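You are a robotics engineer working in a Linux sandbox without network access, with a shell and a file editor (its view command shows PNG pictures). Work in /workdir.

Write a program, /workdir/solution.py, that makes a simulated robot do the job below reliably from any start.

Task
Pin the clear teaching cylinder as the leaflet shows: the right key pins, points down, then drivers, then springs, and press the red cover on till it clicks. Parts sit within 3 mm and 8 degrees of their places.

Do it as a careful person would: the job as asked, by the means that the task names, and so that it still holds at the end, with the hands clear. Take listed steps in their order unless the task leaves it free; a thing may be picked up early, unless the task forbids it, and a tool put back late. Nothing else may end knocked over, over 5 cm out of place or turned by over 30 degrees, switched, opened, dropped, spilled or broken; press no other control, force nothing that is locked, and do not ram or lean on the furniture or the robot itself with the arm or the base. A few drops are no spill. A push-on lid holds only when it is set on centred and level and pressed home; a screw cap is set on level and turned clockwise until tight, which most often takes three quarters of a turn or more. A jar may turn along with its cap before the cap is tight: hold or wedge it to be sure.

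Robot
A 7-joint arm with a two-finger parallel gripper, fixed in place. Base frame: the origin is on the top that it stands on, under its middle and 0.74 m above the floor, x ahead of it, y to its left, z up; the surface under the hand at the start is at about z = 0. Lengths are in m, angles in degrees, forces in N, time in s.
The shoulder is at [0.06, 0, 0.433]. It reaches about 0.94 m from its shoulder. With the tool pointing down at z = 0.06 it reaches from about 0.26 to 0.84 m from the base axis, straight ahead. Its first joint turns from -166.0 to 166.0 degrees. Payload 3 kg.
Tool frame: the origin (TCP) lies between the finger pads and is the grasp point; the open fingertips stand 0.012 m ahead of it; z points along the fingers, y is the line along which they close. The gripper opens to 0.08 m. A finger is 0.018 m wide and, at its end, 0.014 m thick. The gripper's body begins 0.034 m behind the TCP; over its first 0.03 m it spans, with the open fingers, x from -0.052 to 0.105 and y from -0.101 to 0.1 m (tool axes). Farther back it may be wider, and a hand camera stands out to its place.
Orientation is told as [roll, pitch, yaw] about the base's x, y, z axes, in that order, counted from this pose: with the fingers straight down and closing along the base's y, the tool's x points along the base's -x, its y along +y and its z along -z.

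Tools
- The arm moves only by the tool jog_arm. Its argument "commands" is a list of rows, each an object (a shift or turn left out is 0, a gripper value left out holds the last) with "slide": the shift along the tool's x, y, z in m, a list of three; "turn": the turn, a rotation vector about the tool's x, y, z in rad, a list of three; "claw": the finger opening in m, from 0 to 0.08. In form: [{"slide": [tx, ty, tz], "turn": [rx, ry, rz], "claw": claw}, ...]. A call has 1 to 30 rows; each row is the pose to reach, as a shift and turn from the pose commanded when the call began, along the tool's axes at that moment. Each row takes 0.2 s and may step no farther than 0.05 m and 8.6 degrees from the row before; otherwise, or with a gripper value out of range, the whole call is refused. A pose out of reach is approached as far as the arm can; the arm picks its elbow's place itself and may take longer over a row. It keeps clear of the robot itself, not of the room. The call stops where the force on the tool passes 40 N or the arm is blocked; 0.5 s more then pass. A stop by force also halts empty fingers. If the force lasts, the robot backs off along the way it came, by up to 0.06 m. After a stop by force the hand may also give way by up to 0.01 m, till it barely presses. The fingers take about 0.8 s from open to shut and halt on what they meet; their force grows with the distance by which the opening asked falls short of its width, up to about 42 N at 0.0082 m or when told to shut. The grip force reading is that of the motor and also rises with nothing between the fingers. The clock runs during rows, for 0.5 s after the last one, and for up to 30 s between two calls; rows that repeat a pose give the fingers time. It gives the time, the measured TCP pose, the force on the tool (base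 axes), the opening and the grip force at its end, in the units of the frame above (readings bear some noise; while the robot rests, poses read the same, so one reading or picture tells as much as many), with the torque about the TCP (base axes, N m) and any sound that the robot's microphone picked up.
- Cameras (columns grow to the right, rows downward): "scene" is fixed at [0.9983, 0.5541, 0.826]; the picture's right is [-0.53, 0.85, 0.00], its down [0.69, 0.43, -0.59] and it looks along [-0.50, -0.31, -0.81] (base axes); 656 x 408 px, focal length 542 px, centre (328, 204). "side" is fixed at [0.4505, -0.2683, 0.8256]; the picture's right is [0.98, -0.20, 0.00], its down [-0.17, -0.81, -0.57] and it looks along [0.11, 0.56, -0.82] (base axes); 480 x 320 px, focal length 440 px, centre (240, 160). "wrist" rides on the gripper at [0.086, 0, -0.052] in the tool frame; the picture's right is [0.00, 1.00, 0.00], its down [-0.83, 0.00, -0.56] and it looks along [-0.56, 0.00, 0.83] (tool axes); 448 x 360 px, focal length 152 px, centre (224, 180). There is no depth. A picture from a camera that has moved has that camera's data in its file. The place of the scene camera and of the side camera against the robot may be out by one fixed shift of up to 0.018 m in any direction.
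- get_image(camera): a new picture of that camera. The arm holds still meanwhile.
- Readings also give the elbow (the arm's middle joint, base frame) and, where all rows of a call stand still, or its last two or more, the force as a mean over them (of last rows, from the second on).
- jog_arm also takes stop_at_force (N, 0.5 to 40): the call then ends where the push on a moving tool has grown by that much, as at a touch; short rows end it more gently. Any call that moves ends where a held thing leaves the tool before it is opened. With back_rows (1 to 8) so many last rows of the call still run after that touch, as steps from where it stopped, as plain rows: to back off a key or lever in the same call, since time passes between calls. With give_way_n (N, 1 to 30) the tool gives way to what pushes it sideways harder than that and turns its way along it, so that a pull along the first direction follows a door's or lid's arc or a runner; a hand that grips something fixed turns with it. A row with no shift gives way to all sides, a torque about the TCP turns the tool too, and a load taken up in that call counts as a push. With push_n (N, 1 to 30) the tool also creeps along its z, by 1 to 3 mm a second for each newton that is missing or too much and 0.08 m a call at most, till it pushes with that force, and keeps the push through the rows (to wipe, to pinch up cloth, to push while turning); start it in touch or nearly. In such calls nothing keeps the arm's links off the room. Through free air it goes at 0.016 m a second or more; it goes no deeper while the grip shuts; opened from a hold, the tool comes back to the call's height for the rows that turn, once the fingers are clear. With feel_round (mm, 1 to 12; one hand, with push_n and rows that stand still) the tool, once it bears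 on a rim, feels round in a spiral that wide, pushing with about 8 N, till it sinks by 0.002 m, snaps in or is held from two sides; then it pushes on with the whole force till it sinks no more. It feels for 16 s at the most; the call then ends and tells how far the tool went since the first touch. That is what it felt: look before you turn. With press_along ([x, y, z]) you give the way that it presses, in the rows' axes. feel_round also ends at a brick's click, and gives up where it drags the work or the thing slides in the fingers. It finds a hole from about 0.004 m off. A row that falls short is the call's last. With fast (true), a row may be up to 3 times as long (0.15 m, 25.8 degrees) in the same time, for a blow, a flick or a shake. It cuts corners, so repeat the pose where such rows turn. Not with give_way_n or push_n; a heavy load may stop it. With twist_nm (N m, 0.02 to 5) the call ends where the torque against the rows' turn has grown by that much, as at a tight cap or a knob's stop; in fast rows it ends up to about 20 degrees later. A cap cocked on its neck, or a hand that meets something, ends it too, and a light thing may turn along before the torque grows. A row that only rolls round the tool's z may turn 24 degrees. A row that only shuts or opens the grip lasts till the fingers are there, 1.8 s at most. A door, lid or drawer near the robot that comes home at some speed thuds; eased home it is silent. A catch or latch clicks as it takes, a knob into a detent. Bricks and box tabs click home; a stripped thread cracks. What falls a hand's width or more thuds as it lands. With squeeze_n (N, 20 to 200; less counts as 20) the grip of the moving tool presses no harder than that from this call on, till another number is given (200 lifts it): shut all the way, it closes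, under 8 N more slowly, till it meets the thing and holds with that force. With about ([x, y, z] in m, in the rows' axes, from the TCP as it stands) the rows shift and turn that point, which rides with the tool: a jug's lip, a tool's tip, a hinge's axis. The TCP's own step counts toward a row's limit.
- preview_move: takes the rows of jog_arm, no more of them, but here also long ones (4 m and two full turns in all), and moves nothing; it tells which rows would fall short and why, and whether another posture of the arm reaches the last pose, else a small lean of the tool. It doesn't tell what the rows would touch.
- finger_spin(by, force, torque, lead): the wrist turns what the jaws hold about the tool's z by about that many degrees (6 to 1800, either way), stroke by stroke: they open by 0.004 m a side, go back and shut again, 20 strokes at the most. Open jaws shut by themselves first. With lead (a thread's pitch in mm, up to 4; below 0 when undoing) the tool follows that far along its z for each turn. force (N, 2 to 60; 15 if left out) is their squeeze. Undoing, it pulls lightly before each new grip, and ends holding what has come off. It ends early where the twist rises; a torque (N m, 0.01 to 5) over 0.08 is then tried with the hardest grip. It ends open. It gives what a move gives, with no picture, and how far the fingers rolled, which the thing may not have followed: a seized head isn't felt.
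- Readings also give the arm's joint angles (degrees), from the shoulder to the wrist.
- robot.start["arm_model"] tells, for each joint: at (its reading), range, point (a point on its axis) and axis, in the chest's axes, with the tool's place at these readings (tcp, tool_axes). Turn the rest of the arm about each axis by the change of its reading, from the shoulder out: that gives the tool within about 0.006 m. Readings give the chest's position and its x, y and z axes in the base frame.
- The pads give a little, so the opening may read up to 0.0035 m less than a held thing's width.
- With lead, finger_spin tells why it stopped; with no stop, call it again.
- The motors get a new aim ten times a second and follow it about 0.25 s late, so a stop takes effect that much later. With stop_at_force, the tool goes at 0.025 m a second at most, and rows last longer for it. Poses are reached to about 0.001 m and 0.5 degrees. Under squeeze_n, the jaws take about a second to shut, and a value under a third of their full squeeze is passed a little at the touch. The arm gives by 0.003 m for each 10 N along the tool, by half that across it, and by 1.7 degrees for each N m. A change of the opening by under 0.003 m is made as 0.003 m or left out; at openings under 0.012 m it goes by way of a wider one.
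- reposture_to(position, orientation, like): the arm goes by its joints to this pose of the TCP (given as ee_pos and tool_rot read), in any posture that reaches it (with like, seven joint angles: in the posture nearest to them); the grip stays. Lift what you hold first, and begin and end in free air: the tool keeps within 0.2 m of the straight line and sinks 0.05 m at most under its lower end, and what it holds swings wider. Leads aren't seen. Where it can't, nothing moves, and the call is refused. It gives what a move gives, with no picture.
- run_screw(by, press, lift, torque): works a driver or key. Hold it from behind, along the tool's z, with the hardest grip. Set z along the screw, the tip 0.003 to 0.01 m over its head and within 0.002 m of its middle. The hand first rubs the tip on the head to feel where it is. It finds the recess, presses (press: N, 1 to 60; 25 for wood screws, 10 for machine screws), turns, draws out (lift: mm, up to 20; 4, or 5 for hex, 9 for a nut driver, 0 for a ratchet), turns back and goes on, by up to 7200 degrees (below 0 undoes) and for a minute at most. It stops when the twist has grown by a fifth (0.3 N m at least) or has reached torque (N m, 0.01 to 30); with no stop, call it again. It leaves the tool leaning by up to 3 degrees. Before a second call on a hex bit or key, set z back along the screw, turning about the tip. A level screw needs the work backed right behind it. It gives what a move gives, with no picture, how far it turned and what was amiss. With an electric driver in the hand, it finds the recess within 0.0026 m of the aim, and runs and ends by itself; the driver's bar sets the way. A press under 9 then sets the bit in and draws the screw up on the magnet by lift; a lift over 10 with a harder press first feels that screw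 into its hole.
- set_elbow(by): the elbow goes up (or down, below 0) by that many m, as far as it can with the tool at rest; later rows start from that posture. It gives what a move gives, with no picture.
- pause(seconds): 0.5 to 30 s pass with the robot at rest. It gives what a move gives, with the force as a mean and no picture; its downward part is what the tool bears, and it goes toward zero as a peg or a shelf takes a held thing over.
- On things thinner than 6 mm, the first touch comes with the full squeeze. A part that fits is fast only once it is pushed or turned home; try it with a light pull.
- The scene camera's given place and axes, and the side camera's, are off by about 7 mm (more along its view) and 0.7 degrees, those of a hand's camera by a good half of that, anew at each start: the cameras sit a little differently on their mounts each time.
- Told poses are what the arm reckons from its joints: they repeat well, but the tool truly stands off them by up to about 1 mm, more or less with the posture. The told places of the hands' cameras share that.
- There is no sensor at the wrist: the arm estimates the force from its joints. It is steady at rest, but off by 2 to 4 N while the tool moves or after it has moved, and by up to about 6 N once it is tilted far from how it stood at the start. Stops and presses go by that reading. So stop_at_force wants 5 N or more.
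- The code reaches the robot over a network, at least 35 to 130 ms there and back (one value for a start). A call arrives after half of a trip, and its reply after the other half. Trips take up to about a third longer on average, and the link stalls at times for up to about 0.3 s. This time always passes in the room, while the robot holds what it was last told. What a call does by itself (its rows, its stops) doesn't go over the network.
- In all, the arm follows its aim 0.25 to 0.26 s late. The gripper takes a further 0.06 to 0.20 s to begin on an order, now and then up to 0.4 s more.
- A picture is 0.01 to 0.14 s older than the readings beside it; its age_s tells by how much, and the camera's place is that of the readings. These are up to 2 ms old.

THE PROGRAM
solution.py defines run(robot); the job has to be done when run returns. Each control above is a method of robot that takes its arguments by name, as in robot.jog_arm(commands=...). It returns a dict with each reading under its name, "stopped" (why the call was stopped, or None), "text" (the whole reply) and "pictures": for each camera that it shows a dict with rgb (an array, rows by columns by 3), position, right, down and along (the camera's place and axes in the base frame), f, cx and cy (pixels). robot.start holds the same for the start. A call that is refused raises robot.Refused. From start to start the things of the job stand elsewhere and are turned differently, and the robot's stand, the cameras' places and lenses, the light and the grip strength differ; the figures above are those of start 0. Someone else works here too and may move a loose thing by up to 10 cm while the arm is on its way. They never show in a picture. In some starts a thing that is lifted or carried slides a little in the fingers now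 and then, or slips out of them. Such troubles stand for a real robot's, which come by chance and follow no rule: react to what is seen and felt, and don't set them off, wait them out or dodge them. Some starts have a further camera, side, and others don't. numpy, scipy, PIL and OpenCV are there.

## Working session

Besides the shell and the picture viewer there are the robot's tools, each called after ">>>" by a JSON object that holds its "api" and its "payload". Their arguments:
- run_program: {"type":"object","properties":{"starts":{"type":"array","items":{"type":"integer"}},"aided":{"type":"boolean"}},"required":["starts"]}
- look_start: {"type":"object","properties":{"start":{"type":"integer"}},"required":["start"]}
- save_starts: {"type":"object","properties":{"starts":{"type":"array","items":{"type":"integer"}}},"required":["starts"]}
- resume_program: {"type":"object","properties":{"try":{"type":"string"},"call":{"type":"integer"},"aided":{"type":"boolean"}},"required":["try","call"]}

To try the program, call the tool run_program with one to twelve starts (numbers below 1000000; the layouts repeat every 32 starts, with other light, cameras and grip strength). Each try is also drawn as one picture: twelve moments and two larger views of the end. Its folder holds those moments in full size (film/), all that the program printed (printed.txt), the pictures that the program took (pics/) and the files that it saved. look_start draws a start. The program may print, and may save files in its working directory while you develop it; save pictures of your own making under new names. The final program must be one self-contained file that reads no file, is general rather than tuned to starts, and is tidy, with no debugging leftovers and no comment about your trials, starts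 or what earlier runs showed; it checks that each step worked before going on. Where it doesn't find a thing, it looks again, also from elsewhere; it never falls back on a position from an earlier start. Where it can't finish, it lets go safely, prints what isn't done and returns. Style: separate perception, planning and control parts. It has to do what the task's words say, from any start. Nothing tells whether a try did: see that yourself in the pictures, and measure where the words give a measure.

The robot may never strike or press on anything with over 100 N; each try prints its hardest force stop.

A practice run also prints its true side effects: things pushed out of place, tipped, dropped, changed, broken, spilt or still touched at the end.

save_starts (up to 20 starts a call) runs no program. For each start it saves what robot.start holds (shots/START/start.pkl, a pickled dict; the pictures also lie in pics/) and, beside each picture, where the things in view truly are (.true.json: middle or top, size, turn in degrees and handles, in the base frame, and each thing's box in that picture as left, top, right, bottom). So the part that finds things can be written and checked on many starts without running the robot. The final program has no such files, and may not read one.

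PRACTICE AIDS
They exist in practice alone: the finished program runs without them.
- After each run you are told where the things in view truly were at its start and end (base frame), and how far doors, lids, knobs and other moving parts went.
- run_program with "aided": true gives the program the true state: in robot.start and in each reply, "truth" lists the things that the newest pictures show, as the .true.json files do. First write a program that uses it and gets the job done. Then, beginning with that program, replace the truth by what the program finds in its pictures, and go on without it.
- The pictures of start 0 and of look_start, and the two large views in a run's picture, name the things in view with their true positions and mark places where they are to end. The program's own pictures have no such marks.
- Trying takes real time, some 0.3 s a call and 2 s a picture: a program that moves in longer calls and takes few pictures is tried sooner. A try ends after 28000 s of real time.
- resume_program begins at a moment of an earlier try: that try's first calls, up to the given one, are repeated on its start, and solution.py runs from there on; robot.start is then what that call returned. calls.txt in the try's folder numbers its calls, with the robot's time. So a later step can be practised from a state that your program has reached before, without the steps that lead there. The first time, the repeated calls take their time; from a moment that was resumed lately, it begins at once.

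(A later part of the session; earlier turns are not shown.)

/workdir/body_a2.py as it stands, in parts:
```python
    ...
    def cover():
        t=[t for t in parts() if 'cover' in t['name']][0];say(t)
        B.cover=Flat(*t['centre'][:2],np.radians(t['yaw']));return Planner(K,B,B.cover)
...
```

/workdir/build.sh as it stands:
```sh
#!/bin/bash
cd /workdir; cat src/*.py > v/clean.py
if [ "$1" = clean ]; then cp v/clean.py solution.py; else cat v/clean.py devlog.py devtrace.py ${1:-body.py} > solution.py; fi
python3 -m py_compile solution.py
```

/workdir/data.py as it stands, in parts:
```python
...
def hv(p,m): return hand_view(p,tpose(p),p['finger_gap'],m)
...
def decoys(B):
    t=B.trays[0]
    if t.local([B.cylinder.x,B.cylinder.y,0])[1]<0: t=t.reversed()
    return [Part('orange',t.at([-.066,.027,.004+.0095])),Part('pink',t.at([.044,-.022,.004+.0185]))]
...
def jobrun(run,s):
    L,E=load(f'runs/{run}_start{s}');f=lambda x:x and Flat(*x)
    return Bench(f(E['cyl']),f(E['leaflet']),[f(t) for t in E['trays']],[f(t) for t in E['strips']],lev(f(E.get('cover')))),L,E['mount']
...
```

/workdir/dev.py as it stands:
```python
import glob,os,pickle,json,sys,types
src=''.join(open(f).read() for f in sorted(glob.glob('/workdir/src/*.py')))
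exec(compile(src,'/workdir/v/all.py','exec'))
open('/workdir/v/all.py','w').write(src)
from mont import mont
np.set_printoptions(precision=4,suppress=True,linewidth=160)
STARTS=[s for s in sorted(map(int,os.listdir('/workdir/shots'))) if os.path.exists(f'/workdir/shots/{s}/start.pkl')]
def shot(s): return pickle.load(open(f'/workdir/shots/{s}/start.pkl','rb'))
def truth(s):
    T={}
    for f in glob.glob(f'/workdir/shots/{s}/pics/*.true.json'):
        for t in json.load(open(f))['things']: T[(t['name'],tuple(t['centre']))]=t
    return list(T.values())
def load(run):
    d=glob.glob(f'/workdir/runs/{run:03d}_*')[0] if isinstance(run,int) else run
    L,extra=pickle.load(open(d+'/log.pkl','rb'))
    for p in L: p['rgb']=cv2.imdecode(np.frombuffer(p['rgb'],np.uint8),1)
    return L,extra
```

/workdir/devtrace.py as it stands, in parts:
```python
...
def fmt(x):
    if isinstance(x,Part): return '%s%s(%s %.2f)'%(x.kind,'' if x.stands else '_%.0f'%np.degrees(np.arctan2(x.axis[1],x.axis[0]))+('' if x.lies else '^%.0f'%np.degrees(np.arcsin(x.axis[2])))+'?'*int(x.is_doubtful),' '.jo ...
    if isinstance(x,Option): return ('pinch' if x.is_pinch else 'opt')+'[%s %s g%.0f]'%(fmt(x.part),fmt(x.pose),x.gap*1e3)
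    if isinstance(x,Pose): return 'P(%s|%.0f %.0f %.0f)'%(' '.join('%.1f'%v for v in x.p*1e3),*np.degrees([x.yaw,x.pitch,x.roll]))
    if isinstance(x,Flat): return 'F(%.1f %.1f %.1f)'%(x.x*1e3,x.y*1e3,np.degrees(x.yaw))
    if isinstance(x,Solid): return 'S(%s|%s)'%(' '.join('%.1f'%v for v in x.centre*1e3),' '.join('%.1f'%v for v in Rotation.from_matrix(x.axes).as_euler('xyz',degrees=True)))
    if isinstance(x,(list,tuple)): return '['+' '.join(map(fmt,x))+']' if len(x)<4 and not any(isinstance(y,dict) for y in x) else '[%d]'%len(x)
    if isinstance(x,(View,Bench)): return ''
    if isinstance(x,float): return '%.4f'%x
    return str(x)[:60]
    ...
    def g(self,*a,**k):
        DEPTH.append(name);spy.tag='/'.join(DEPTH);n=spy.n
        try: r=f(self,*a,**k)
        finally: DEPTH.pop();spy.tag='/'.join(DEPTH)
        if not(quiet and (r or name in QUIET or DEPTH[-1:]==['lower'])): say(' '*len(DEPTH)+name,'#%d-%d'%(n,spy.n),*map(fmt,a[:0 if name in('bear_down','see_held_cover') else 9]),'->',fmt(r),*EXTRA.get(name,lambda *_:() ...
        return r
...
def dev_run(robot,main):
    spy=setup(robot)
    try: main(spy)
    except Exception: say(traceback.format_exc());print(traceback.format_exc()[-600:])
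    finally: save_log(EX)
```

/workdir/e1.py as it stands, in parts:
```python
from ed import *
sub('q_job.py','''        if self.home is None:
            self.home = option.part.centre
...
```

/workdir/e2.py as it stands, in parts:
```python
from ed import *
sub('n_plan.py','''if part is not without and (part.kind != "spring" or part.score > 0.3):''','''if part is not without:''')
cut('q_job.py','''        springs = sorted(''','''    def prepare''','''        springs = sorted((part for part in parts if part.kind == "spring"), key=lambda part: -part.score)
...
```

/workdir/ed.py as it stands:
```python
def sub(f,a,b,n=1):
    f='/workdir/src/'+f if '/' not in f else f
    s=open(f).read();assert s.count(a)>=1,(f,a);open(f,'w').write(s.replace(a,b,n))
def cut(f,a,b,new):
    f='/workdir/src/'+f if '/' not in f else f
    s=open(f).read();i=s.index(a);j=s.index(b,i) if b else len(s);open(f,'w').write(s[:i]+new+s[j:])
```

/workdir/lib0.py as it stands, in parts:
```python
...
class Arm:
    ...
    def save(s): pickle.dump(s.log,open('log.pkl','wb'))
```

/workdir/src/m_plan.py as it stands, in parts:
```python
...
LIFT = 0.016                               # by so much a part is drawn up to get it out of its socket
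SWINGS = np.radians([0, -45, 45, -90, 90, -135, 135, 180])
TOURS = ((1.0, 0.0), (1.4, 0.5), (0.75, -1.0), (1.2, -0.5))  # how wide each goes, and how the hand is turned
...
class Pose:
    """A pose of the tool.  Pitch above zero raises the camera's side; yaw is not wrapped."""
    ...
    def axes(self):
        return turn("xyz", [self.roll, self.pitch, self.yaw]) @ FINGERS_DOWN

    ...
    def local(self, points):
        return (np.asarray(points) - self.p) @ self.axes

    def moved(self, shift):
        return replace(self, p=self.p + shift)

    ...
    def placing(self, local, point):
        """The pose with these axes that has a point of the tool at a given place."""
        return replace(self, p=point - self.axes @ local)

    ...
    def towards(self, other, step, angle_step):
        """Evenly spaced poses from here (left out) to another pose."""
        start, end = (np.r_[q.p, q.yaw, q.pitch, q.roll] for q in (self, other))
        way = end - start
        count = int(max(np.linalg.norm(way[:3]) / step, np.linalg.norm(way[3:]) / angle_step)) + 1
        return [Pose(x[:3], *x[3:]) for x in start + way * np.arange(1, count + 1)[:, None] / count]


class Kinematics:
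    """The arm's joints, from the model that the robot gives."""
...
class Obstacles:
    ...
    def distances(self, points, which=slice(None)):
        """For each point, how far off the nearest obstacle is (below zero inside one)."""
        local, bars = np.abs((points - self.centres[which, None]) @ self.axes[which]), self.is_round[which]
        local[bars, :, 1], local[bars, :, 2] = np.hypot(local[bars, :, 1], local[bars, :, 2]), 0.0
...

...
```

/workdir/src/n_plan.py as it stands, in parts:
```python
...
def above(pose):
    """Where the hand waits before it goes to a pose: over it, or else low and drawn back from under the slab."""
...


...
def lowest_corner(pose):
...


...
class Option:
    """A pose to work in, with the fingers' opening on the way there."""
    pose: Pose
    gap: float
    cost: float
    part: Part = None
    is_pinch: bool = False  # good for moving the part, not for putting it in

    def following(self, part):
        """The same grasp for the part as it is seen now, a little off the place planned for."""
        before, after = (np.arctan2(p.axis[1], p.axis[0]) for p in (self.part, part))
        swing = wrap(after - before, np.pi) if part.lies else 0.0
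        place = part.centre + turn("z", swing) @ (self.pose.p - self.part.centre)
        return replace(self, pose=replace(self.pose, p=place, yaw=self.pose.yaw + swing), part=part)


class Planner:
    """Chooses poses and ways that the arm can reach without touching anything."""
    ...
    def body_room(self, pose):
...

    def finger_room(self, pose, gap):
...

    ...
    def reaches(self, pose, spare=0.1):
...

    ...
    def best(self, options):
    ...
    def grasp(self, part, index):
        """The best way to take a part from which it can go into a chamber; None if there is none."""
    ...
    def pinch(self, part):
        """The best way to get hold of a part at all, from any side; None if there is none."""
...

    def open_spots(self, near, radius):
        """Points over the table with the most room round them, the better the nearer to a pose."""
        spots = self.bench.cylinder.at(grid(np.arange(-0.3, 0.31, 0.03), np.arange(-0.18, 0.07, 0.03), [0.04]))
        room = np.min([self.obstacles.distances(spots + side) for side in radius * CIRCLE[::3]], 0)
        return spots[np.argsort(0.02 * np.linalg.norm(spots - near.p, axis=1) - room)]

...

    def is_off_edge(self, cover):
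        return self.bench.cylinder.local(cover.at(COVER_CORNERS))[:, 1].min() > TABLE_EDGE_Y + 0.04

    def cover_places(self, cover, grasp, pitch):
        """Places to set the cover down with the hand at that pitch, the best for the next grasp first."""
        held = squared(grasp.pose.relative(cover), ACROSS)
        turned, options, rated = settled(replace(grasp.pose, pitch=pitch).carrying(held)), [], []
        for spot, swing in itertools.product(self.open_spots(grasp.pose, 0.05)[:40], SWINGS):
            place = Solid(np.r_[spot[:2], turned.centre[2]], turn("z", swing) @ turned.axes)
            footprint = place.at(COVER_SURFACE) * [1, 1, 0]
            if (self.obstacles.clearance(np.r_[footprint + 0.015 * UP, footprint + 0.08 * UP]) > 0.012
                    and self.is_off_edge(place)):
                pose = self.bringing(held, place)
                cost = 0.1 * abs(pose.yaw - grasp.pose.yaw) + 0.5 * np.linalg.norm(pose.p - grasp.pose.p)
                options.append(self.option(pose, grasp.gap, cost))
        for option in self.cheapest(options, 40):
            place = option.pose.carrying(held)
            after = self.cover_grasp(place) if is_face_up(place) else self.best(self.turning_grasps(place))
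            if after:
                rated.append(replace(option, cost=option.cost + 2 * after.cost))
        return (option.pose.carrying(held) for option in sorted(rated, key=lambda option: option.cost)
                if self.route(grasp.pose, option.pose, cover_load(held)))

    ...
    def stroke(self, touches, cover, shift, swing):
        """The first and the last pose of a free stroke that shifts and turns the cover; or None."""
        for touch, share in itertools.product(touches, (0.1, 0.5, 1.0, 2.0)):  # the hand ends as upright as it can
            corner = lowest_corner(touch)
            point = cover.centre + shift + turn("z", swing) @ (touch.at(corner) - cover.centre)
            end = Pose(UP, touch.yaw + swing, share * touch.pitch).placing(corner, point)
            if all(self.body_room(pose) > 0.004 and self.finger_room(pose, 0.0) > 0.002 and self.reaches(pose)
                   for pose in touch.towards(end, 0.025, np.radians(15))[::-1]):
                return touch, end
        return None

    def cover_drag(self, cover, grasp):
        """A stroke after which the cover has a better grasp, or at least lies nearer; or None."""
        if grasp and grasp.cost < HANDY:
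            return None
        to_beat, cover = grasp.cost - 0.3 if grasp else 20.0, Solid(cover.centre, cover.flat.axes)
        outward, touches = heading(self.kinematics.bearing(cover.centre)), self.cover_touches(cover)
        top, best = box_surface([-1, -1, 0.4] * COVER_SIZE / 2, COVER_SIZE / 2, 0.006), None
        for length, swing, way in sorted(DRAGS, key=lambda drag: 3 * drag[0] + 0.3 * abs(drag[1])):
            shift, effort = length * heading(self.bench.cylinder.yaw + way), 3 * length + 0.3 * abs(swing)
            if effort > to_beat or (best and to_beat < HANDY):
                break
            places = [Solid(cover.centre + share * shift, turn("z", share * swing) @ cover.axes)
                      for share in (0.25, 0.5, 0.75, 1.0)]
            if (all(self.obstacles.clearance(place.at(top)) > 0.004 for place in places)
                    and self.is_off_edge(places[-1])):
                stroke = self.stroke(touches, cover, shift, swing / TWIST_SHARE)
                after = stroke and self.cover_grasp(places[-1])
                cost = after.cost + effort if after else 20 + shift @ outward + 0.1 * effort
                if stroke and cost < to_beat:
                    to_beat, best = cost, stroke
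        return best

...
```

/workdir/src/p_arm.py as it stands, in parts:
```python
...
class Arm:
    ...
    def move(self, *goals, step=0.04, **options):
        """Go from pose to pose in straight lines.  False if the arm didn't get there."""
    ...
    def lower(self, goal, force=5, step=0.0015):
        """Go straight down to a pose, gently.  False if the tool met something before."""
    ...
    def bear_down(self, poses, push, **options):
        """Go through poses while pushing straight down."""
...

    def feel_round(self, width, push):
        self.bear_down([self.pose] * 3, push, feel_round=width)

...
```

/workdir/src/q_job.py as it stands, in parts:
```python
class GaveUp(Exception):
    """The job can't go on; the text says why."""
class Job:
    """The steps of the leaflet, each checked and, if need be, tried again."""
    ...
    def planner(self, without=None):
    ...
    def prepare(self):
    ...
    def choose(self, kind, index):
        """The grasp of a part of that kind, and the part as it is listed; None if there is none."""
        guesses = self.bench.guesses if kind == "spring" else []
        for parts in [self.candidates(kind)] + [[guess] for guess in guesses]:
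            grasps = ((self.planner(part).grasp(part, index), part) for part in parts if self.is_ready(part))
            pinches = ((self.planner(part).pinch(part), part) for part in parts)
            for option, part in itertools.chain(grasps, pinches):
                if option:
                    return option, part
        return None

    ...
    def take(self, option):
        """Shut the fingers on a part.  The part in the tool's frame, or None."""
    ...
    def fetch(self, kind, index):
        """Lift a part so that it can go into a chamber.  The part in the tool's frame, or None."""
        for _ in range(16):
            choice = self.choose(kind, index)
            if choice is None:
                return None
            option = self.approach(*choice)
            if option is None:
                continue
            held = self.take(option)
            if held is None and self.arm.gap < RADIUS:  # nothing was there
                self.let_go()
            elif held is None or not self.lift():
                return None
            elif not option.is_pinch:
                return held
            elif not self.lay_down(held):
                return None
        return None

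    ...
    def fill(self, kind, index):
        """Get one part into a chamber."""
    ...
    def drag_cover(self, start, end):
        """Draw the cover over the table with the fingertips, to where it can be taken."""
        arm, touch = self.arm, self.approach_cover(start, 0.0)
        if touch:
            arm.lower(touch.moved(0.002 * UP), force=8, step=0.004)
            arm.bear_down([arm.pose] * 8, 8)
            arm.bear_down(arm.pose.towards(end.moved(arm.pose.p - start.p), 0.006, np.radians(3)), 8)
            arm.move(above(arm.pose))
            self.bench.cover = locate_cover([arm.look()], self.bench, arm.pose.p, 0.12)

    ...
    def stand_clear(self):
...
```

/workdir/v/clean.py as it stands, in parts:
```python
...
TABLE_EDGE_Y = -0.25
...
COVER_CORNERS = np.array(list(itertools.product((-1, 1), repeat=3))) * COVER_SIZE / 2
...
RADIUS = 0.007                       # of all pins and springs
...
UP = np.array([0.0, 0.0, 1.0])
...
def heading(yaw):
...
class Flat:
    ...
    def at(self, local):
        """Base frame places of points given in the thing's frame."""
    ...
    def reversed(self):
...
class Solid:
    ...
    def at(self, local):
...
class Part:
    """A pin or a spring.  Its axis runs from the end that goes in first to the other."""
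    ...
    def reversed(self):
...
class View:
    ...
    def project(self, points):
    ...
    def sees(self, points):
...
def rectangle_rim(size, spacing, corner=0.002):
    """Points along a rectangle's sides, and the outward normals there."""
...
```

```bash
cd /workdir; grep -n "" runs/051_start29/out.txt | grep -v "check_cyl\|is_in\|^.*take #\|fetch\|let_go\|tour #" | awk -F: '$1>84' | cut -c1-330 | head -60
```

```text
85:fill #217-236 driver 2 -> None
86:  approach #236-244 opt[driver(374.8 -245.2 15.0 0.42) P(374.8 -245.2 25.5|-8 0 0) g28] driver(374.8 -245.2 15.0 0.42) -> opt[driver(374.1 -245.1 15.0 0.53) P(374.1 -245.1 25.5|-8 0 0) g28] err [-0.1 -0.   0. ] brass 
88:   move #246-247 P(374.8 -245.5 41.4|-8 0 -0) P(374.8 -245.5 180.0|-8 0 -0) -> False P(373.7 -245.6 180.5|-8 0 -0) [0.1, 0.3, -0.6] the held thing left the tool
89:  lift #246-247 -> False
93: survey #276-276 [10] -> None F(561.2 -213.7 -0.4) S(816.9 -260.0 7.5|0.0 0.0 74.3) 1 2 orange(486.7 -321.8 13.5 0.51) driver_147(477.7 -246.3 17.0 0.55) driver(391.3 -369.9 15.0 0.42) pink(595.9 -372.9 22.5 0.27) spring(728.5 -438.4 12.0 0.69) spring(709.6 -316.2 16.0 0.63) spring_20(673.2 -249.9 7.0 0.51) spring(705.2 -189.
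94: all_on_table #276-276 driver -> True
95:  approach #276-285 opt[driver(391.3 -369.9 15.0 0.42) P(391.3 -369.9 25.5|-23 0 0) g28] driver(391.3 -369.9 15.0 0.42) -> opt[driver(391.4 -370.0 15.0 0.60) P(391.4 -370.0 25.5|-23 0 0) g28] err [-0.3  0.1  0. ] brass 
99: insert #288-294 driver_180^-90(-0.4 0.0 10.0 0.60) 3 -> True
102:fill #236-295 driver 3 -> None
103:  approach #295-303 pinch[driver_147(477.7 -246.3 17.0 0.55) P(472.7 -253.9 30.5|-123 52 0) g38] driver_147(477.7 -246.3 17.0 0.55) -> pinch[driver_148(477.3 -245.8 17.0 0.68) P(472.4 -253.5 30.5|-122 52 0) g38] err [-0.1 -0.7 -0.2] brass 
105:  lay_down #306-311 driver_-90(-5.7 -0.0 16.1 0.68) -> True
106:  approach #311-319 opt[driver_-32(259.8 -361.5 7.0 0.68) P(268.6 -367.0 17.0|-32 37 0) g28] driver_148(259.8 -361.5 7.0 0.68) -> opt[driver_-32(260.5 -362.2 7.0 0.68) P(269.3 -367.7 17.0|-32 37 0) g28] err [ 0.3 -0.4  0.2] brass 
110: insert #322-333 driver_-180^-37(2.2 0.0 14.7 0.68) 4 -> True
113:fill #295-334 driver 4 -> None
114:  approach #334-343 opt[spring(728.5 -438.4 12.0 0.69) P(727.5 -438.3 23.9|-8 -15 0) g28] spring(728.5 -438.4 12.0 0.69) -> opt[spring(727.8 -439.0 12.0 0.84) P(726.8 -438.9 23.9|-8 -15 0) g28] err [ 1.1 -0.2 -0.3] pin sp
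118: insert #346-354 spring_180^-75(1.6 -0.0 11.5 0.84) 0 -> True
121:fill #334-355 spring 0 -> None
122:  approach #355-364 opt[spring(709.6 -316.2 16.0 0.63) P(709.6 -316.2 26.0|0 0 0) g28] spring(709.6 -316.2 16.0 0.63) -> opt[spring(709.7 -316.5 16.0 0.79) P(709.7 -316.5 26.0|0 0 0) g28] err [ 1.3 -0.5  0. ] pin sp
126: insert #367-374 spring_0^-90(0.2 -0.0 10.6 0.79) 1 -> True
129:fill #355-375 spring 1 -> None
130:  approach #375-382 opt[spring(705.2 -189.9 16.0 0.51) P(705.5 -189.6 27.0|52 7 0) g28] spring(705.2 -189.9 16.0 0.51) -> opt[spring(705.0 -191.3 16.0 0.67) P(705.3 -190.9 27.0|52 7 0) g28] err [1.6 0.  0.2] pin sp
134:  lower #388-389 P(561.1 -213.1 142.5|90 7 0) -> False P(561.5 -213.8 150.0|89 7 0) [0.7, -0.9, 0.9] 
135:  bear_down #389-390 -> False P(560.4 -213.9 141.2|91 7 -0) [1.2, -2.0, 0.9] it sank and bears again, or is held from two sides
136: insert #385-392 spring_0^-83(-0.9 -0.0 11.1 0.67) 2 -> True
139:fill #375-393 spring 2 -> None
140:  choose #393-393 spring 3 -> None
144: survey #426-426 [10] -> None F(561.1 -213.9 -0.5) S(817.3 -259.7 7.8|-0.1 0.0 74.3) 1 2 orange(487.6 -321.9 13.5 0.52) pink(595.9 -371.6 22.5 0.34) spring_22(672.5 -250.2 7.0 0.52) spring_166(664.3 -271.4 7.0 0.47)
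145:  approach #426-435 opt[spring(397.4 -410.9 16.0 0.43) P(397.4 -410.9 26.0|-23 0 0) g28] spring(397.4 -410.9 16.0 0.43) -> None
146:  approach #435-444 opt[spring(712.4 -357.9 16.0 0.37) P(712.4 -357.9 26.0|0 0 0) g28] spring(712.4 -357.9 16.0 0.37) -> None
147:  approach #444-453 opt[spring(390.6 -368.5 16.0 0.36) P(390.6 -368.5 26.0|-22 0 0) g28] spring(390.6 -368.5 16.0 0.36) -> None
148:  approach #453-461 opt[spring(711.0 -316.0 16.0 0.35) P(711.0 -316.0 26.0|0 0 0) g28] spring(711.0 -316.0 16.0 0.35) -> None
149:  approach #461-469 opt[spring(378.6 -286.4 16.0 0.33) P(378.6 -286.4 26.0|0 0 0) g28] spring(378.6 -286.4 16.0 0.33) -> None
150:  approach #469-477 opt[spring(384.8 -327.9 16.0 0.32) P(384.8 -327.9 26.0|-0 0 0) g28] spring(384.8 -327.9 16.0 0.32) -> None
151:  approach #477-486 pinch[spring_-3(480.6 -261.3 17.0 0.32) P(480.4 -265.1 26.6|87 -24 0) g40] spring_-3(480.6 -261.3 17.0 0.32) -> None
152:  approach #486-495 opt[spring(709.6 -274.9 16.0 0.30) P(709.6 -274.9 26.0|8 0 0) g28] spring(709.6 -274.9 16.0 0.30) -> None
153:  approach #495-503 opt[spring(707.4 -233.0 16.0 0.29) P(707.9 -232.8 27.0|30 7 0) g28] spring(707.4 -233.0 16.0 0.29) -> None
154:  choose #503-503 spring 3 -> None
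158: survey #530-530 [10] -> None F(561.1 -213.9 -0.5) S(817.2 -259.8 7.5|-0.2 -0.1 74.4) 1 2 orange(488.2 -322.2 13.5 0.49) pink(597.2 -371.8 22.5 0.29) spring_166(664.2 -271.2 7.0 0.53) spring_23(672.2 -250.2 7.0 0.48)
159:  approach #530-539 opt[spring(396.6 -409.0 16.0 0.43) P(396.6 -409.0 26.0|-22 0 0) g28] spring(396.6 -409.0 16.0 0.43) -> None
160:  approach #539-547 opt[spring(390.6 -368.3 16.0 0.39) P(390.6 -368.3 26.0|-22 0 0) g28] spring(390.6 -368.3 16.0 0.39) -> None
161:  approach #547-555 opt[spring(711.6 -357.6 16.0 0.38) P(711.6 -357.6 26.0|0 0 0) g28] spring(711.6 -357.6 16.0 0.38) -> None
162:  approach #555-563 opt[spring(710.3 -315.6 16.0 0.36) P(710.3 -315.6 26.0|0 0 0) g28] spring(710.3 -315.6 16.0 0.36) -> None
163:  approach #563-571 opt[spring(709.2 -274.6 16.0 0.36) P(709.2 -274.6 26.0|7 0 0) g28] spring(709.2 -274.6 16.0 0.36) -> None
164:  approach #571-579 opt[spring(379.4 -287.3 16.0 0.35) P(379.4 -287.3 26.0|-0 0 0) g28] spring(379.4 -287.3 16.0 0.35) -> None
165:  approach #579-586 pinch[spring_0(480.9 -260.5 17.0 0.34) P(481.0 -260.2 27.0|68 -33 0) g44] spring_0(480.9 -260.5 17.0 0.34) -> None
166:  approach #586-594 opt[spring(707.3 -232.8 16.0 0.31) P(707.8 -232.5 27.0|30 7 0) g28] spring(707.3 -232.8 16.0 0.31) -> None
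167:  approach #594-602 pinch[spring_-5(523.3 -265.1 17.0 0.31) P(523.0 -268.8 26.6|85 -24 0) g40] spring_-5(523.3 -265.1 17.0 0.31) -> None
168:  choose #602-602 spring 3 -> None
172: survey #629-629 [10] -> None F(561.1 -213.9 -0.5) S(816.2 -259.4 8.6|0.2 0.1 74.3) 1 2 orange(487.5 -321.4 13.5 0.47) pink(596.8 -371.2 22.5 0.29) spring_166(664.2 -271.2 7.0 0.47) spring_23(672.2 -250.2 7.0 0.47)
173:  approach #629-638 opt[spring(707.3 -233.3 16.0 0.35) P(707.8 -233.1 27.0|30 7 0) g28] spring(707.3 -233.3 16.0 0.35) -> None
174:  approach #638-646 opt[spring(708.5 -275.3 16.0 0.33) P(708.5 -275.3 26.0|8 0 0) g28] spring(708.5 -275.3 16.0 0.33) -> None
175:  approach #646-654 opt[spring(373.5 -245.2 16.0 0.33) P(373.5 -245.2 26.0|-7 0 0) g28] spring(373.5 -245.2 16.0 0.33) -> None
176:  approach #654-662 opt[spring(379.2 -286.3 16.0 0.31) P(379.2 -286.3 26.0|0 0 0) g28] spring(379.2 -286.3 16.0 0.31) -> None
177:  approach #662-670 opt[spring(384.6 -327.5 16.0 0.31) P(384.6 -327.5 26.0|-0 0 0) g28] spring(384.6 -327.5 16.0 0.31) -> None
178:  approach #670-679 opt[spring(706.0 -190.0 16.0 0.31) P(706.3 -189.7 27.0|53 7 0) g28] spring(706.0 -190.0 16.0 0.31) -> None
179:  approach #679-690 pinch[spring_-91^17(551.8 -377.1 14.2 0.29) P(551.7 -378.5 24.4|-91 0 0) g30] spring_-91^17(551.8 -377.1 14.2 0.29) -> None
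180:  approach #690-698 pinch[spring_111^28(369.7 -405.2 9.9 0.29) P(369.0 -403.2 23.7|-69 0 0) g30] spring_111^28(369.7 -405.2 9.9 0.29) -> None
181:  choose #698-698 spring 3 -> None
185: survey #725-725 [10] -> None F(561.1 -213.9 -0.5) S(817.0 -259.6 7.4|0.0 -0.1 74.3) 1 2 orange(487.0 -322.2 13.5 0.50) pink(596.3 -372.8 22.5 0.27) spring_20(673.0 -249.6 7.0 0.53) spring_166(663.9 -271.2 7.0 0.50)
186:  approach #725-732 pinch[spring_82^50(396.8 -409.6 14.1 0.41) P(397.1 -407.2 27.8|-98 0 0) g30] spring_82^50(396.8 -409.6 14.1 0.41) -> pinch[spring_91^48(397.6 -411.4 12.1 0.48) P(397.9 -409.0 25.8|-98 0 0) g30] err [-212.5  -93.8   54.9] green 
```

View /workdir/runs/051_start29/film.png

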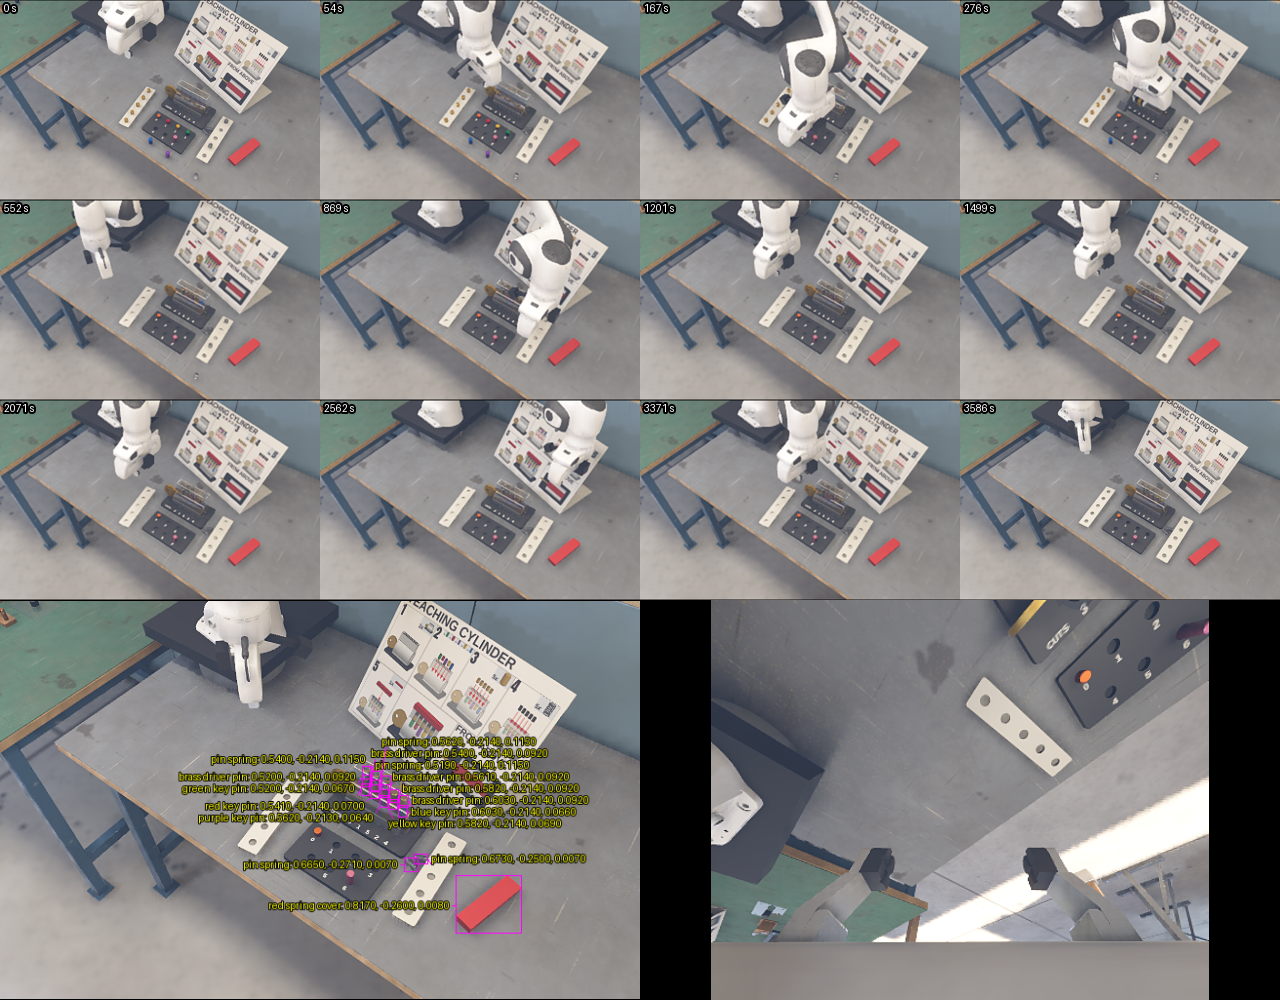

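```bash
cd /workdir; cat > t118.py <<'E'
from data import *
from PIL import Image
B,L,m=jobrun('051',29)
print(B.cylinder,B.trays,B.strips)
pt=np.array([.669,-.26,.007]);out=[]
W=[p for p in L if p['cam']=='wrist' and p['call']<700]
V=[(hv(p,m),p['call']) for p in W]
V=[x for x in V if x[0].sees(pt[None]+[[0,0,0],[0,0,.03]]).all()]
V.sort(key=lambda x:np.linalg.norm(x[0].origin-pt));seen=[]
for v,c in V:
    if any(np.linalg.norm(v.origin-o)<.02 for o in seen): continue
    seen.append(v.origin)
    k=4;im=cv2.resize(np.clip(v.rgb,0,255).astype(np.uint8),None,fx=k,fy=k,interpolation=cv2.INTER_CUBIC)
    for place,size in B.boards:
        pts=place.at(rectangle_rim(size,.006)[0]+[0,0,.01])
        for x,y in ((v.project(pts)+.5)*k).astype(int): cv2.circle(im,(x,y),1,(255,0,255),-1)
    x,y=(v.project(pt)*k).astype(int);h=220
    im=cv2.copyMakeBorder(im,h,h,h,h,cv2.BORDER_CONSTANT)[y:y+2*h,x:x+2*h].copy()
    cv2.putText(im,'%d %s'%(c,(v.origin*1e3).round()),(3,14),0,.5,(255,255,0),1);out.append(im)
    if len(out)==6: break
Image.fromarray(np.vstack([np.hstack(out[:3]),np.hstack(out[3:])])).save('v/s29.png')
print([ (t['name'],t['centre'],t['yaw'],t['tilt']) for t in truth(29) if 'spring' in t['name']])
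E
python3 t118.py
```

```text
Flat(x=np.float64(0.5610863907541046), y=np.float64(-0.2138891941468912), yaw=np.float64(-0.00834589296167651)) [Flat(x=np.float64(0.550711685051611), y=np.float64(-0.3484065235518313), yaw=np.float64(0.00793307137894843))] [Flat(x=np.float64(0.7087563435863509), y=np.float64(-0.2746253286886189), yaw=np.float64(1.6106258902192017)), Flat(x=np.float64(0.3857469611801049), y=np.float64(-0.3286614987547669), yaw=np.float64(1.7103446095832031))]
[('pin spring', [0.729, -0.439, 0.012], 162.0, 0), ('pin spring', [0.711, -0.316, 0.016], 2.0, 0), ('pin spring', [0.665, -0.271, 0.007], -103.0, 90), ('pin spring', [0.673, -0.25, 0.007], -64.0, 90), ('pin spring', [0.706, -0.19, 0.016], 2.0, 0), ('red spring cover', [0.817, -0.26, 0.008], 74.0, 0)]
```

View /workdir/v/s29.png

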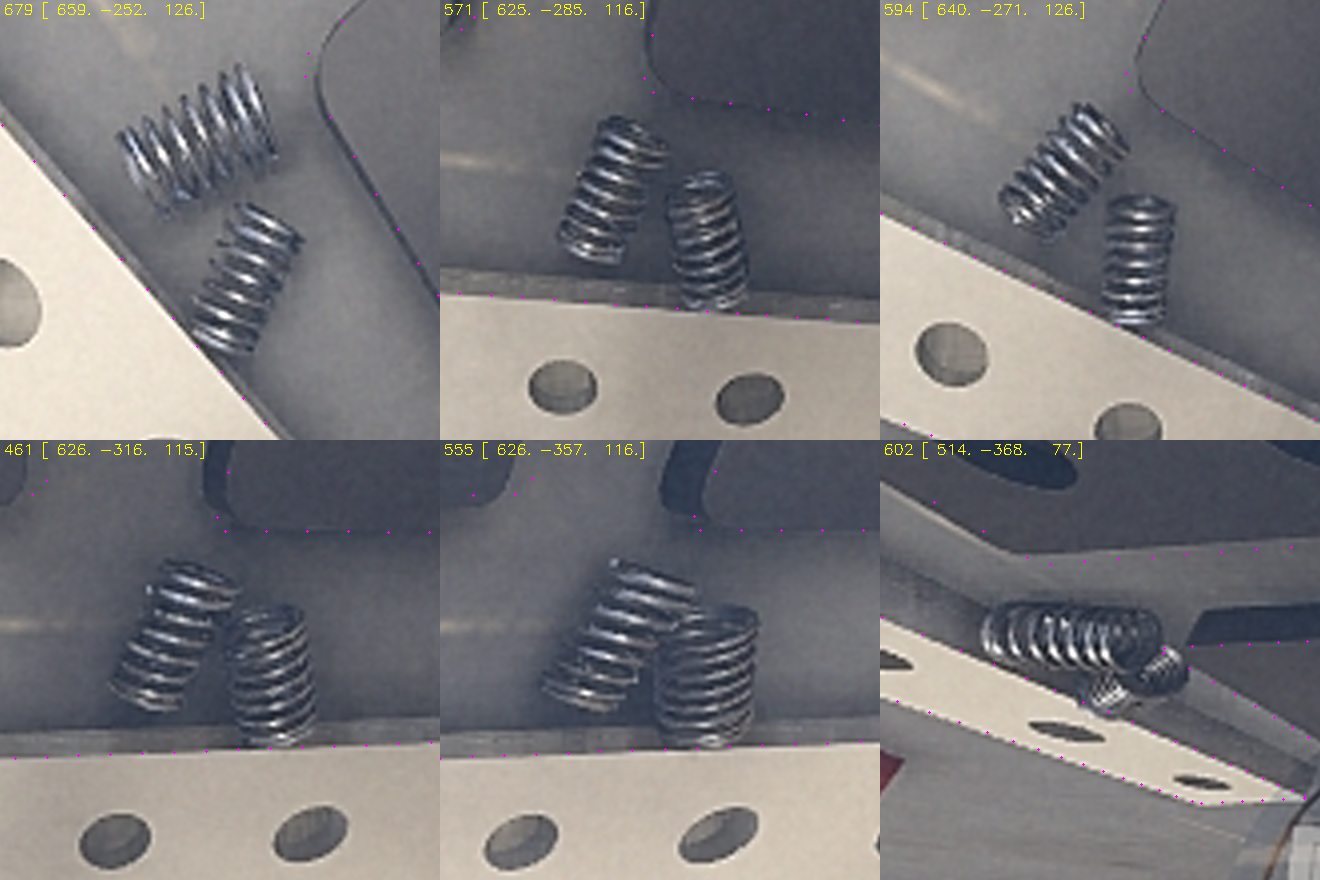

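```bash
cd /workdir; python3 - <<'E'
from ed import *
sub('n_plan.py','''    is_pinch: bool = False  # good for moving the part, not for putting it in
''','''    is_pinch: bool = False  # good for moving the part, not for putting it in
    stroke: float = 0.0     # if the part is to be rolled aside: how far the fingertips go, along the tool's y
''')
sub('n_plan.py','''    def open_spots(self''','''    def roll(self, part):
        """The best way to roll a part that is hemmed in aside, under the shut fingertips; None if there is none."""
        options, core = [], np.linspace(part.foot, part.head, 5)
        for end, pitch, way in itertools.product((part, part.reversed()) if part.lies else (),
                                                 np.radians([0, -10, 10, -20, 20, 30, 40]), (-1, 1)):
            pose = Pose(UP, np.arctan2(end.axis[1], end.axis[0]), pitch)
            shift = way * ROLL * pose.axes[:, 1]  # the part sets out under the fingertips' front and falls back
            pose = pose.placing(lowest_corner(pose), part.centre + (RADIUS + 0.002) * UP - shift / 2)
            room = self.obstacles.distances((np.r_[core + shift / 2, core + shift])).min()
            if room > RADIUS - 0.002 and self.is_off_edge(core + shift) and self.can_stroke(pose, pose.moved(2 * shift)):
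                option = self.option(pose, 0.0, abs(pitch) - 300 * room, part)
                options.append(replace(option, is_pinch=True, stroke=2 * way * ROLL))
        return self.best(options)

    def can_stroke(self, start, end):
        return all(self.body_room(pose) > 0.004 and self.finger_room(pose, 0.0) > 0.001 and self.reaches(pose)
                   for pose in start.towards(end, 0.025, np.radians(15))[::-1])

    def is_off_edge(self, points):
        return self.bench.cylinder.local(points)[:, 1].min() > TABLE_EDGE_Y + 0.04

    def open_spots(self''')
sub('n_plan.py','self.obstacles.distances((np.r_[core + shift / 2, core + shift])).min()','self.obstacles.distances(np.r_[core + shift / 2, core + shift]).min()')
sub('n_plan.py','''    def is_off_edge(self, cover):
        return self.bench.cylinder.local(cover.at(COVER_CORNERS))[:, 1].min() > TABLE_EDGE_Y + 0.04

''','')
sub('n_plan.py','and self.is_off_edge(place)):','and self.is_off_edge(footprint)):')
sub('n_plan.py','and self.is_off_edge(places[-1])):','and self.is_off_edge(places[-1].at(top))):')
sub('n_plan.py','''            if all(self.body_room(pose) > 0.004 and self.finger_room(pose, 0.0) > 0.002 and self.reaches(pose)
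                   for pose in touch.towards(end, 0.025, np.radians(15))[::-1]):
''','''            if self.can_stroke(touch, end):
''')
sub('m_plan.py','''SWINGS = ''','''ROLL = 0.018                               # so far can a part roll under the shut fingertips
SWINGS = ''')
sub('p_arm.py','''    def feel_round(self''','''    def stroke(self, start, end):
        """Press the fingertips on what lies at a pose, and draw them along to another."""
        self.lower(start.moved(0.002 * UP), force=8, step=0.004)
        self.bear_down([self.pose] * 8, 8)
        self.bear_down(self.pose.towards(end.moved(self.pose.p - start.p), 0.006, np.radians(3)), 8)
        self.move(above(self.pose))

    def feel_round(self''')
sub('q_job.py','''            arm.lower(touch.moved(0.002 * UP), force=8, step=0.004)
            arm.bear_down([arm.pose] * 8, 8)
            arm.bear_down(arm.pose.towards(end.moved(arm.pose.p - start.p), 0.006, np.radians(3)), 8)
            arm.move(above(arm.pose))
''','''            arm.stroke(touch, end)
''')
sub('p_arm.py','''        self.bear_down(self.pose.towards(end.moved(self.pose.p - start.p), 0.006, np.radians(3)), 8)''','''        self.bear_down(self.pose.towards(end.moved((self.pose.p - start.p) * UP), 0.006, np.radians(3)), 8)''')
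sub('q_job.py','''            for option, part in itertools.chain(grasps, pinches):''','''            rolls = ((self.planner(part).roll(part), part) for part in parts)
            for option, part in itertools.chain(grasps, pinches, rolls):''')
sub('q_job.py','''            held = self.take(option)
            if held is None and''','''            if option.stroke:
                self.arm.stroke(option.pose, option.pose.moved(option.stroke * option.pose.axes[:, 1]))
                return None
            held = self.take(option)
            if held is None and''')
E
grep -n "def drag_cover" -A8 src/q_job.py
cat > t119.py <<'E'
from data import *
import time
B,L,m=jobrun('051',29);K=Kinematics(shot(29));rng=np.random.default_rng(0)
def show(g): return g and ('roll %.3f'%g.stroke if g.stroke else 'pinch' if g.is_pinch else 'grasp',(g.pose.p*1e3).round().tolist(),np.degrees([g.pose.yaw,g.pose.pitch]).round().tolist(),round(g.gap,3),'%.2f'%g.cost)
for i in range(5):
    S=[Part('spring',np.r_[np.array(c)+rng.normal(0,.0005,2),.007],heading(np.radians(a+rng.normal(0,2))),.5) for c,a in(((.6725,-.2502),22),((.6643,-.2714),166))]
    for p in S:
        B.parts=decoys(B)+S;t=time.time();g=Planner(K,B,p).roll(p);print(show(g),'%.1fs'%(time.time()-t))
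        if g and i<2:
            q=p.moved(g.stroke/2*g.pose.axes[:,1]);T=[q]+[s for s in S if s is not p];B.parts=decoys(B)+T
            for r in T: P=Planner(K,B,r);print('   then',(r.centre*1e3).round(),show(P.grasp(r,3) or P.pinch(r)))
E
python3 t119.py
```

```text
340:    def drag_cover(self, start, end):
341-        """Draw the cover over the table with the fingertips, to where it can be taken."""
342-        arm, touch = self.arm, self.approach_cover(start, 0.0)
343-        if touch:
344-            arm.stroke(touch, end)
345-            self.bench.cover = locate_cover([arm.look()], self.bench, arm.pose.p, 0.12)
346-
347-    def take_cover(self, option):
348-        """Pick the cover up.  Its place in the tool's frame, or None."""
None 0.0s
('roll 0.036', [662.0, -262.0, 30.0], [167.0, -20.0], 0.0, '-0.39') 0.1s
   then [ 660. -289.    7.] ('grasp', [669.0, -291.0, 16.0], [-13.0, 22.0], 0.021, '1.73')
   then [ 673. -250.    7.] ('pinch', [672.0, -250.0, 19.0], [16.0, 33.0], np.float64(0.033), '-3.39')
None 0.0s
('roll 0.036', [662.0, -262.0, 30.0], [166.0, -20.0], 0.0, '-0.35') 0.0s
   then [ 659. -289.    7.] ('grasp', [668.0, -291.0, 16.0], [-14.0, 22.0], 0.028, '1.31')
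   then [ 673. -250.    7.] ('pinch', [673.0, -250.0, 19.0], [13.0, 33.0], np.float64(0.033), '-3.78')
None 0.0s
('roll 0.036', [662.0, -262.0, 30.0], [165.0, -20.0], 0.0, '-0.41') 0.0s
None 0.0s
('roll 0.036', [663.0, -262.0, 30.0], [167.0, -20.0], 0.0, '-0.49') 0.0s
None 0.0s
('roll 0.036', [662.0, -262.0, 30.0], [166.0, -20.0], 0.0, '-0.33') 0.0s
```

```bash
cd /workdir; python3 - <<'E'
from ed import *
sub('p_arm.py','end.moved((self.pose.p - start.p) * UP)','end.moved(self.pose.p - start.p)')
sub('q_job.py','arm.stroke(touch, end)','arm.stroke(touch, end.moved(touch.p - start.p))')
sub('n_plan.py','''            if room > RADIUS - 0.002 and self.is_off_edge(core + shift) and self.can_stroke(pose, pose.moved(2 * shift)):
                option = self.option(pose, 0.0, abs(pitch) - 300 * room, part)
''','''            option = self.option(pose, 0.0, abs(pitch) - 300 * room, part)
            if (room > RADIUS - 0.002 and self.is_off_edge(core + shift)
                    and self.can_stroke(option.pose, option.pose.moved(2 * shift))):
''')
sub('/workdir/devtrace.py',"return ('pinch' if x.is_pinch else 'opt')","return ('roll' if x.stroke else 'pinch' if x.is_pinch else 'opt')")
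E
python3 t119.py
cat > body_w.py <<'E'
def main(robot):
    robot.start['pictures']['scene']=robot.get_image(camera='scene')['pictures']['scene']
    job=Job(robot);job.steps=job.steps[13:]
    job.prepare()
    while job.steps:
        job.fill(*job.steps[0]);del job.steps[0]
    job.stand_clear();print('done')
_fill=Job.survey;CNT=[0]
def survey(self,shots):
    CNT[0]+=1
    if CNT[0]>4: raise GaveUp('dev limit')
    return _fill(self,shots)
Job.survey=survey
def run(robot): dev_run(robot,main)
E
./build.sh body_w.py; grep -n "^39[0-5] " runs/051_start29/calls.txt
```

```text
None 0.0s
('roll 0.036', [662.0, -262.0, 30.0], [167.0, -20.0], 0.0, '-0.39') 0.1s
   then [ 660. -289.    7.] ('grasp', [669.0, -291.0, 16.0], [-13.0, 22.0], 0.021, '1.73')
   then [ 673. -250.    7.] ('pinch', [672.0, -250.0, 19.0], [16.0, 33.0], np.float64(0.033), '-3.39')
None 0.0s
('roll 0.036', [662.0, -262.0, 30.0], [166.0, -20.0], 0.0, '-0.35') 0.0s
   then [ 659. -289.    7.] ('grasp', [668.0, -291.0, 16.0], [-14.0, 22.0], 0.028, '1.31')
   then [ 673. -250.    7.] ('pinch', [673.0, -250.0, 19.0], [13.0, 33.0], np.float64(0.033), '-3.78')
None 0.0s
('roll 0.036', [662.0, -262.0, 30.0], [165.0, -20.0], 0.0, '-0.41') 0.0s
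None 0.0s
('roll 0.036', [663.0, -262.0, 30.0], [167.0, -20.0], 0.0, '-0.49') 0.0s
None 0.0s
('roll 0.036', [662.0, -262.0, 30.0], [166.0, -20.0], 0.0, '-0.33') 0.0s
390:390 682.1 s jog_arm
391:391 683.1 s jog_arm
392:392 684.0 s jog_arm
393:393 684.3 s get_image
394:394 697.8 s jog_arm
395:395 701.2 s jog_arm
```

>>> {"api": "resume_program", "payload": {"try": "051_start29", "call": 393, "aided": true}}

```text
start 29: the program ran to its end; ended at 986 s after 157 calls; force stops 1, the hardest at 40 N; side effects: none; picture: runs/052_start29/film.png
truly, at the start (base frame, m): green key pin middle [0.618, -0.321, 0.018], turned 0.0 degrees; brass driver pin middle [0.398, -0.412, 0.015], turned 8.0 degrees; pin spring middle [0.729, -0.439, 0.012], turned 162.0 degrees; red key pin middle [0.53, -0.321, 0.015], turned 0.0 degrees; brass driver pin middle [0.392, -0.37, 0.015], turned 8.0 degrees; pin spring middle [0.711, -0.316, 0.016], turned 2.0 degrees; purple key pin middle [0.609, -0.434, 0.017], turned -24.0 degrees; brass driver pin middle [0.386, -0.329, 0.015], turned 8.0 degrees; pin spring middle [0.665, -0.271, 0.007], turned -103.0 degrees; yellow key pin middle [0.574, -0.321, 0.017], turned 0.0 degrees; brass driver pin middle [0.381, -0.287, 0.015], turned 8.0 degrees; pin spring middle [0.673, -0.25, 0.007], turned -64.0 degrees; blue key pin middle [0.528, -0.427, 0.016], turned 145.0 degrees; brass driver pin middle [0.375, -0.245, 0.015], turned 8.0 degrees; pin spring middle [0.706, -0.19, 0.016], turned 2.0 degrees; red spring cover middle [0.817, -0.26, 0.008], turned 74.0 degrees
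truly, at the end (base frame, m): green key pin middle [0.52, -0.214, 0.067], turned -1.0 degrees; brass driver pin middle [0.52, -0.214, 0.092], turned -60.0 degrees; pin spring middle [0.519, -0.214, 0.115], turned 77.0 degrees; red key pin middle [0.541, -0.214, 0.07], turned 34.0 degrees; brass driver pin middle [0.582, -0.214, 0.092], turned -53.0 degrees; pin spring middle [0.54, -0.214, 0.115], turned 94.0 degrees; purple key pin middle [0.562, -0.213, 0.064], turned 56.0 degrees; brass driver pin middle [0.561, -0.214, 0.092], turned 99.0 degrees; pin spring middle [0.582, -0.214, 0.115], turned 158.0 degrees; yellow key pin middle [0.582, -0.214, 0.069], turned 17.0 degrees; brass driver pin middle [0.54, -0.214, 0.092], turned 99.0 degrees; pin spring middle [0.603, -0.213, 0.115], turned -18.0 degrees; blue key pin middle [0.603, -0.214, 0.066], turned 79.0 degrees; brass driver pin middle [0.603, -0.214, 0.092], turned -102.0 degrees; pin spring middle [0.562, -0.214, 0.115], turned 42.0 degrees; red spring cover middle [0.817, -0.26, 0.008], turned 74.0 degrees
done
```

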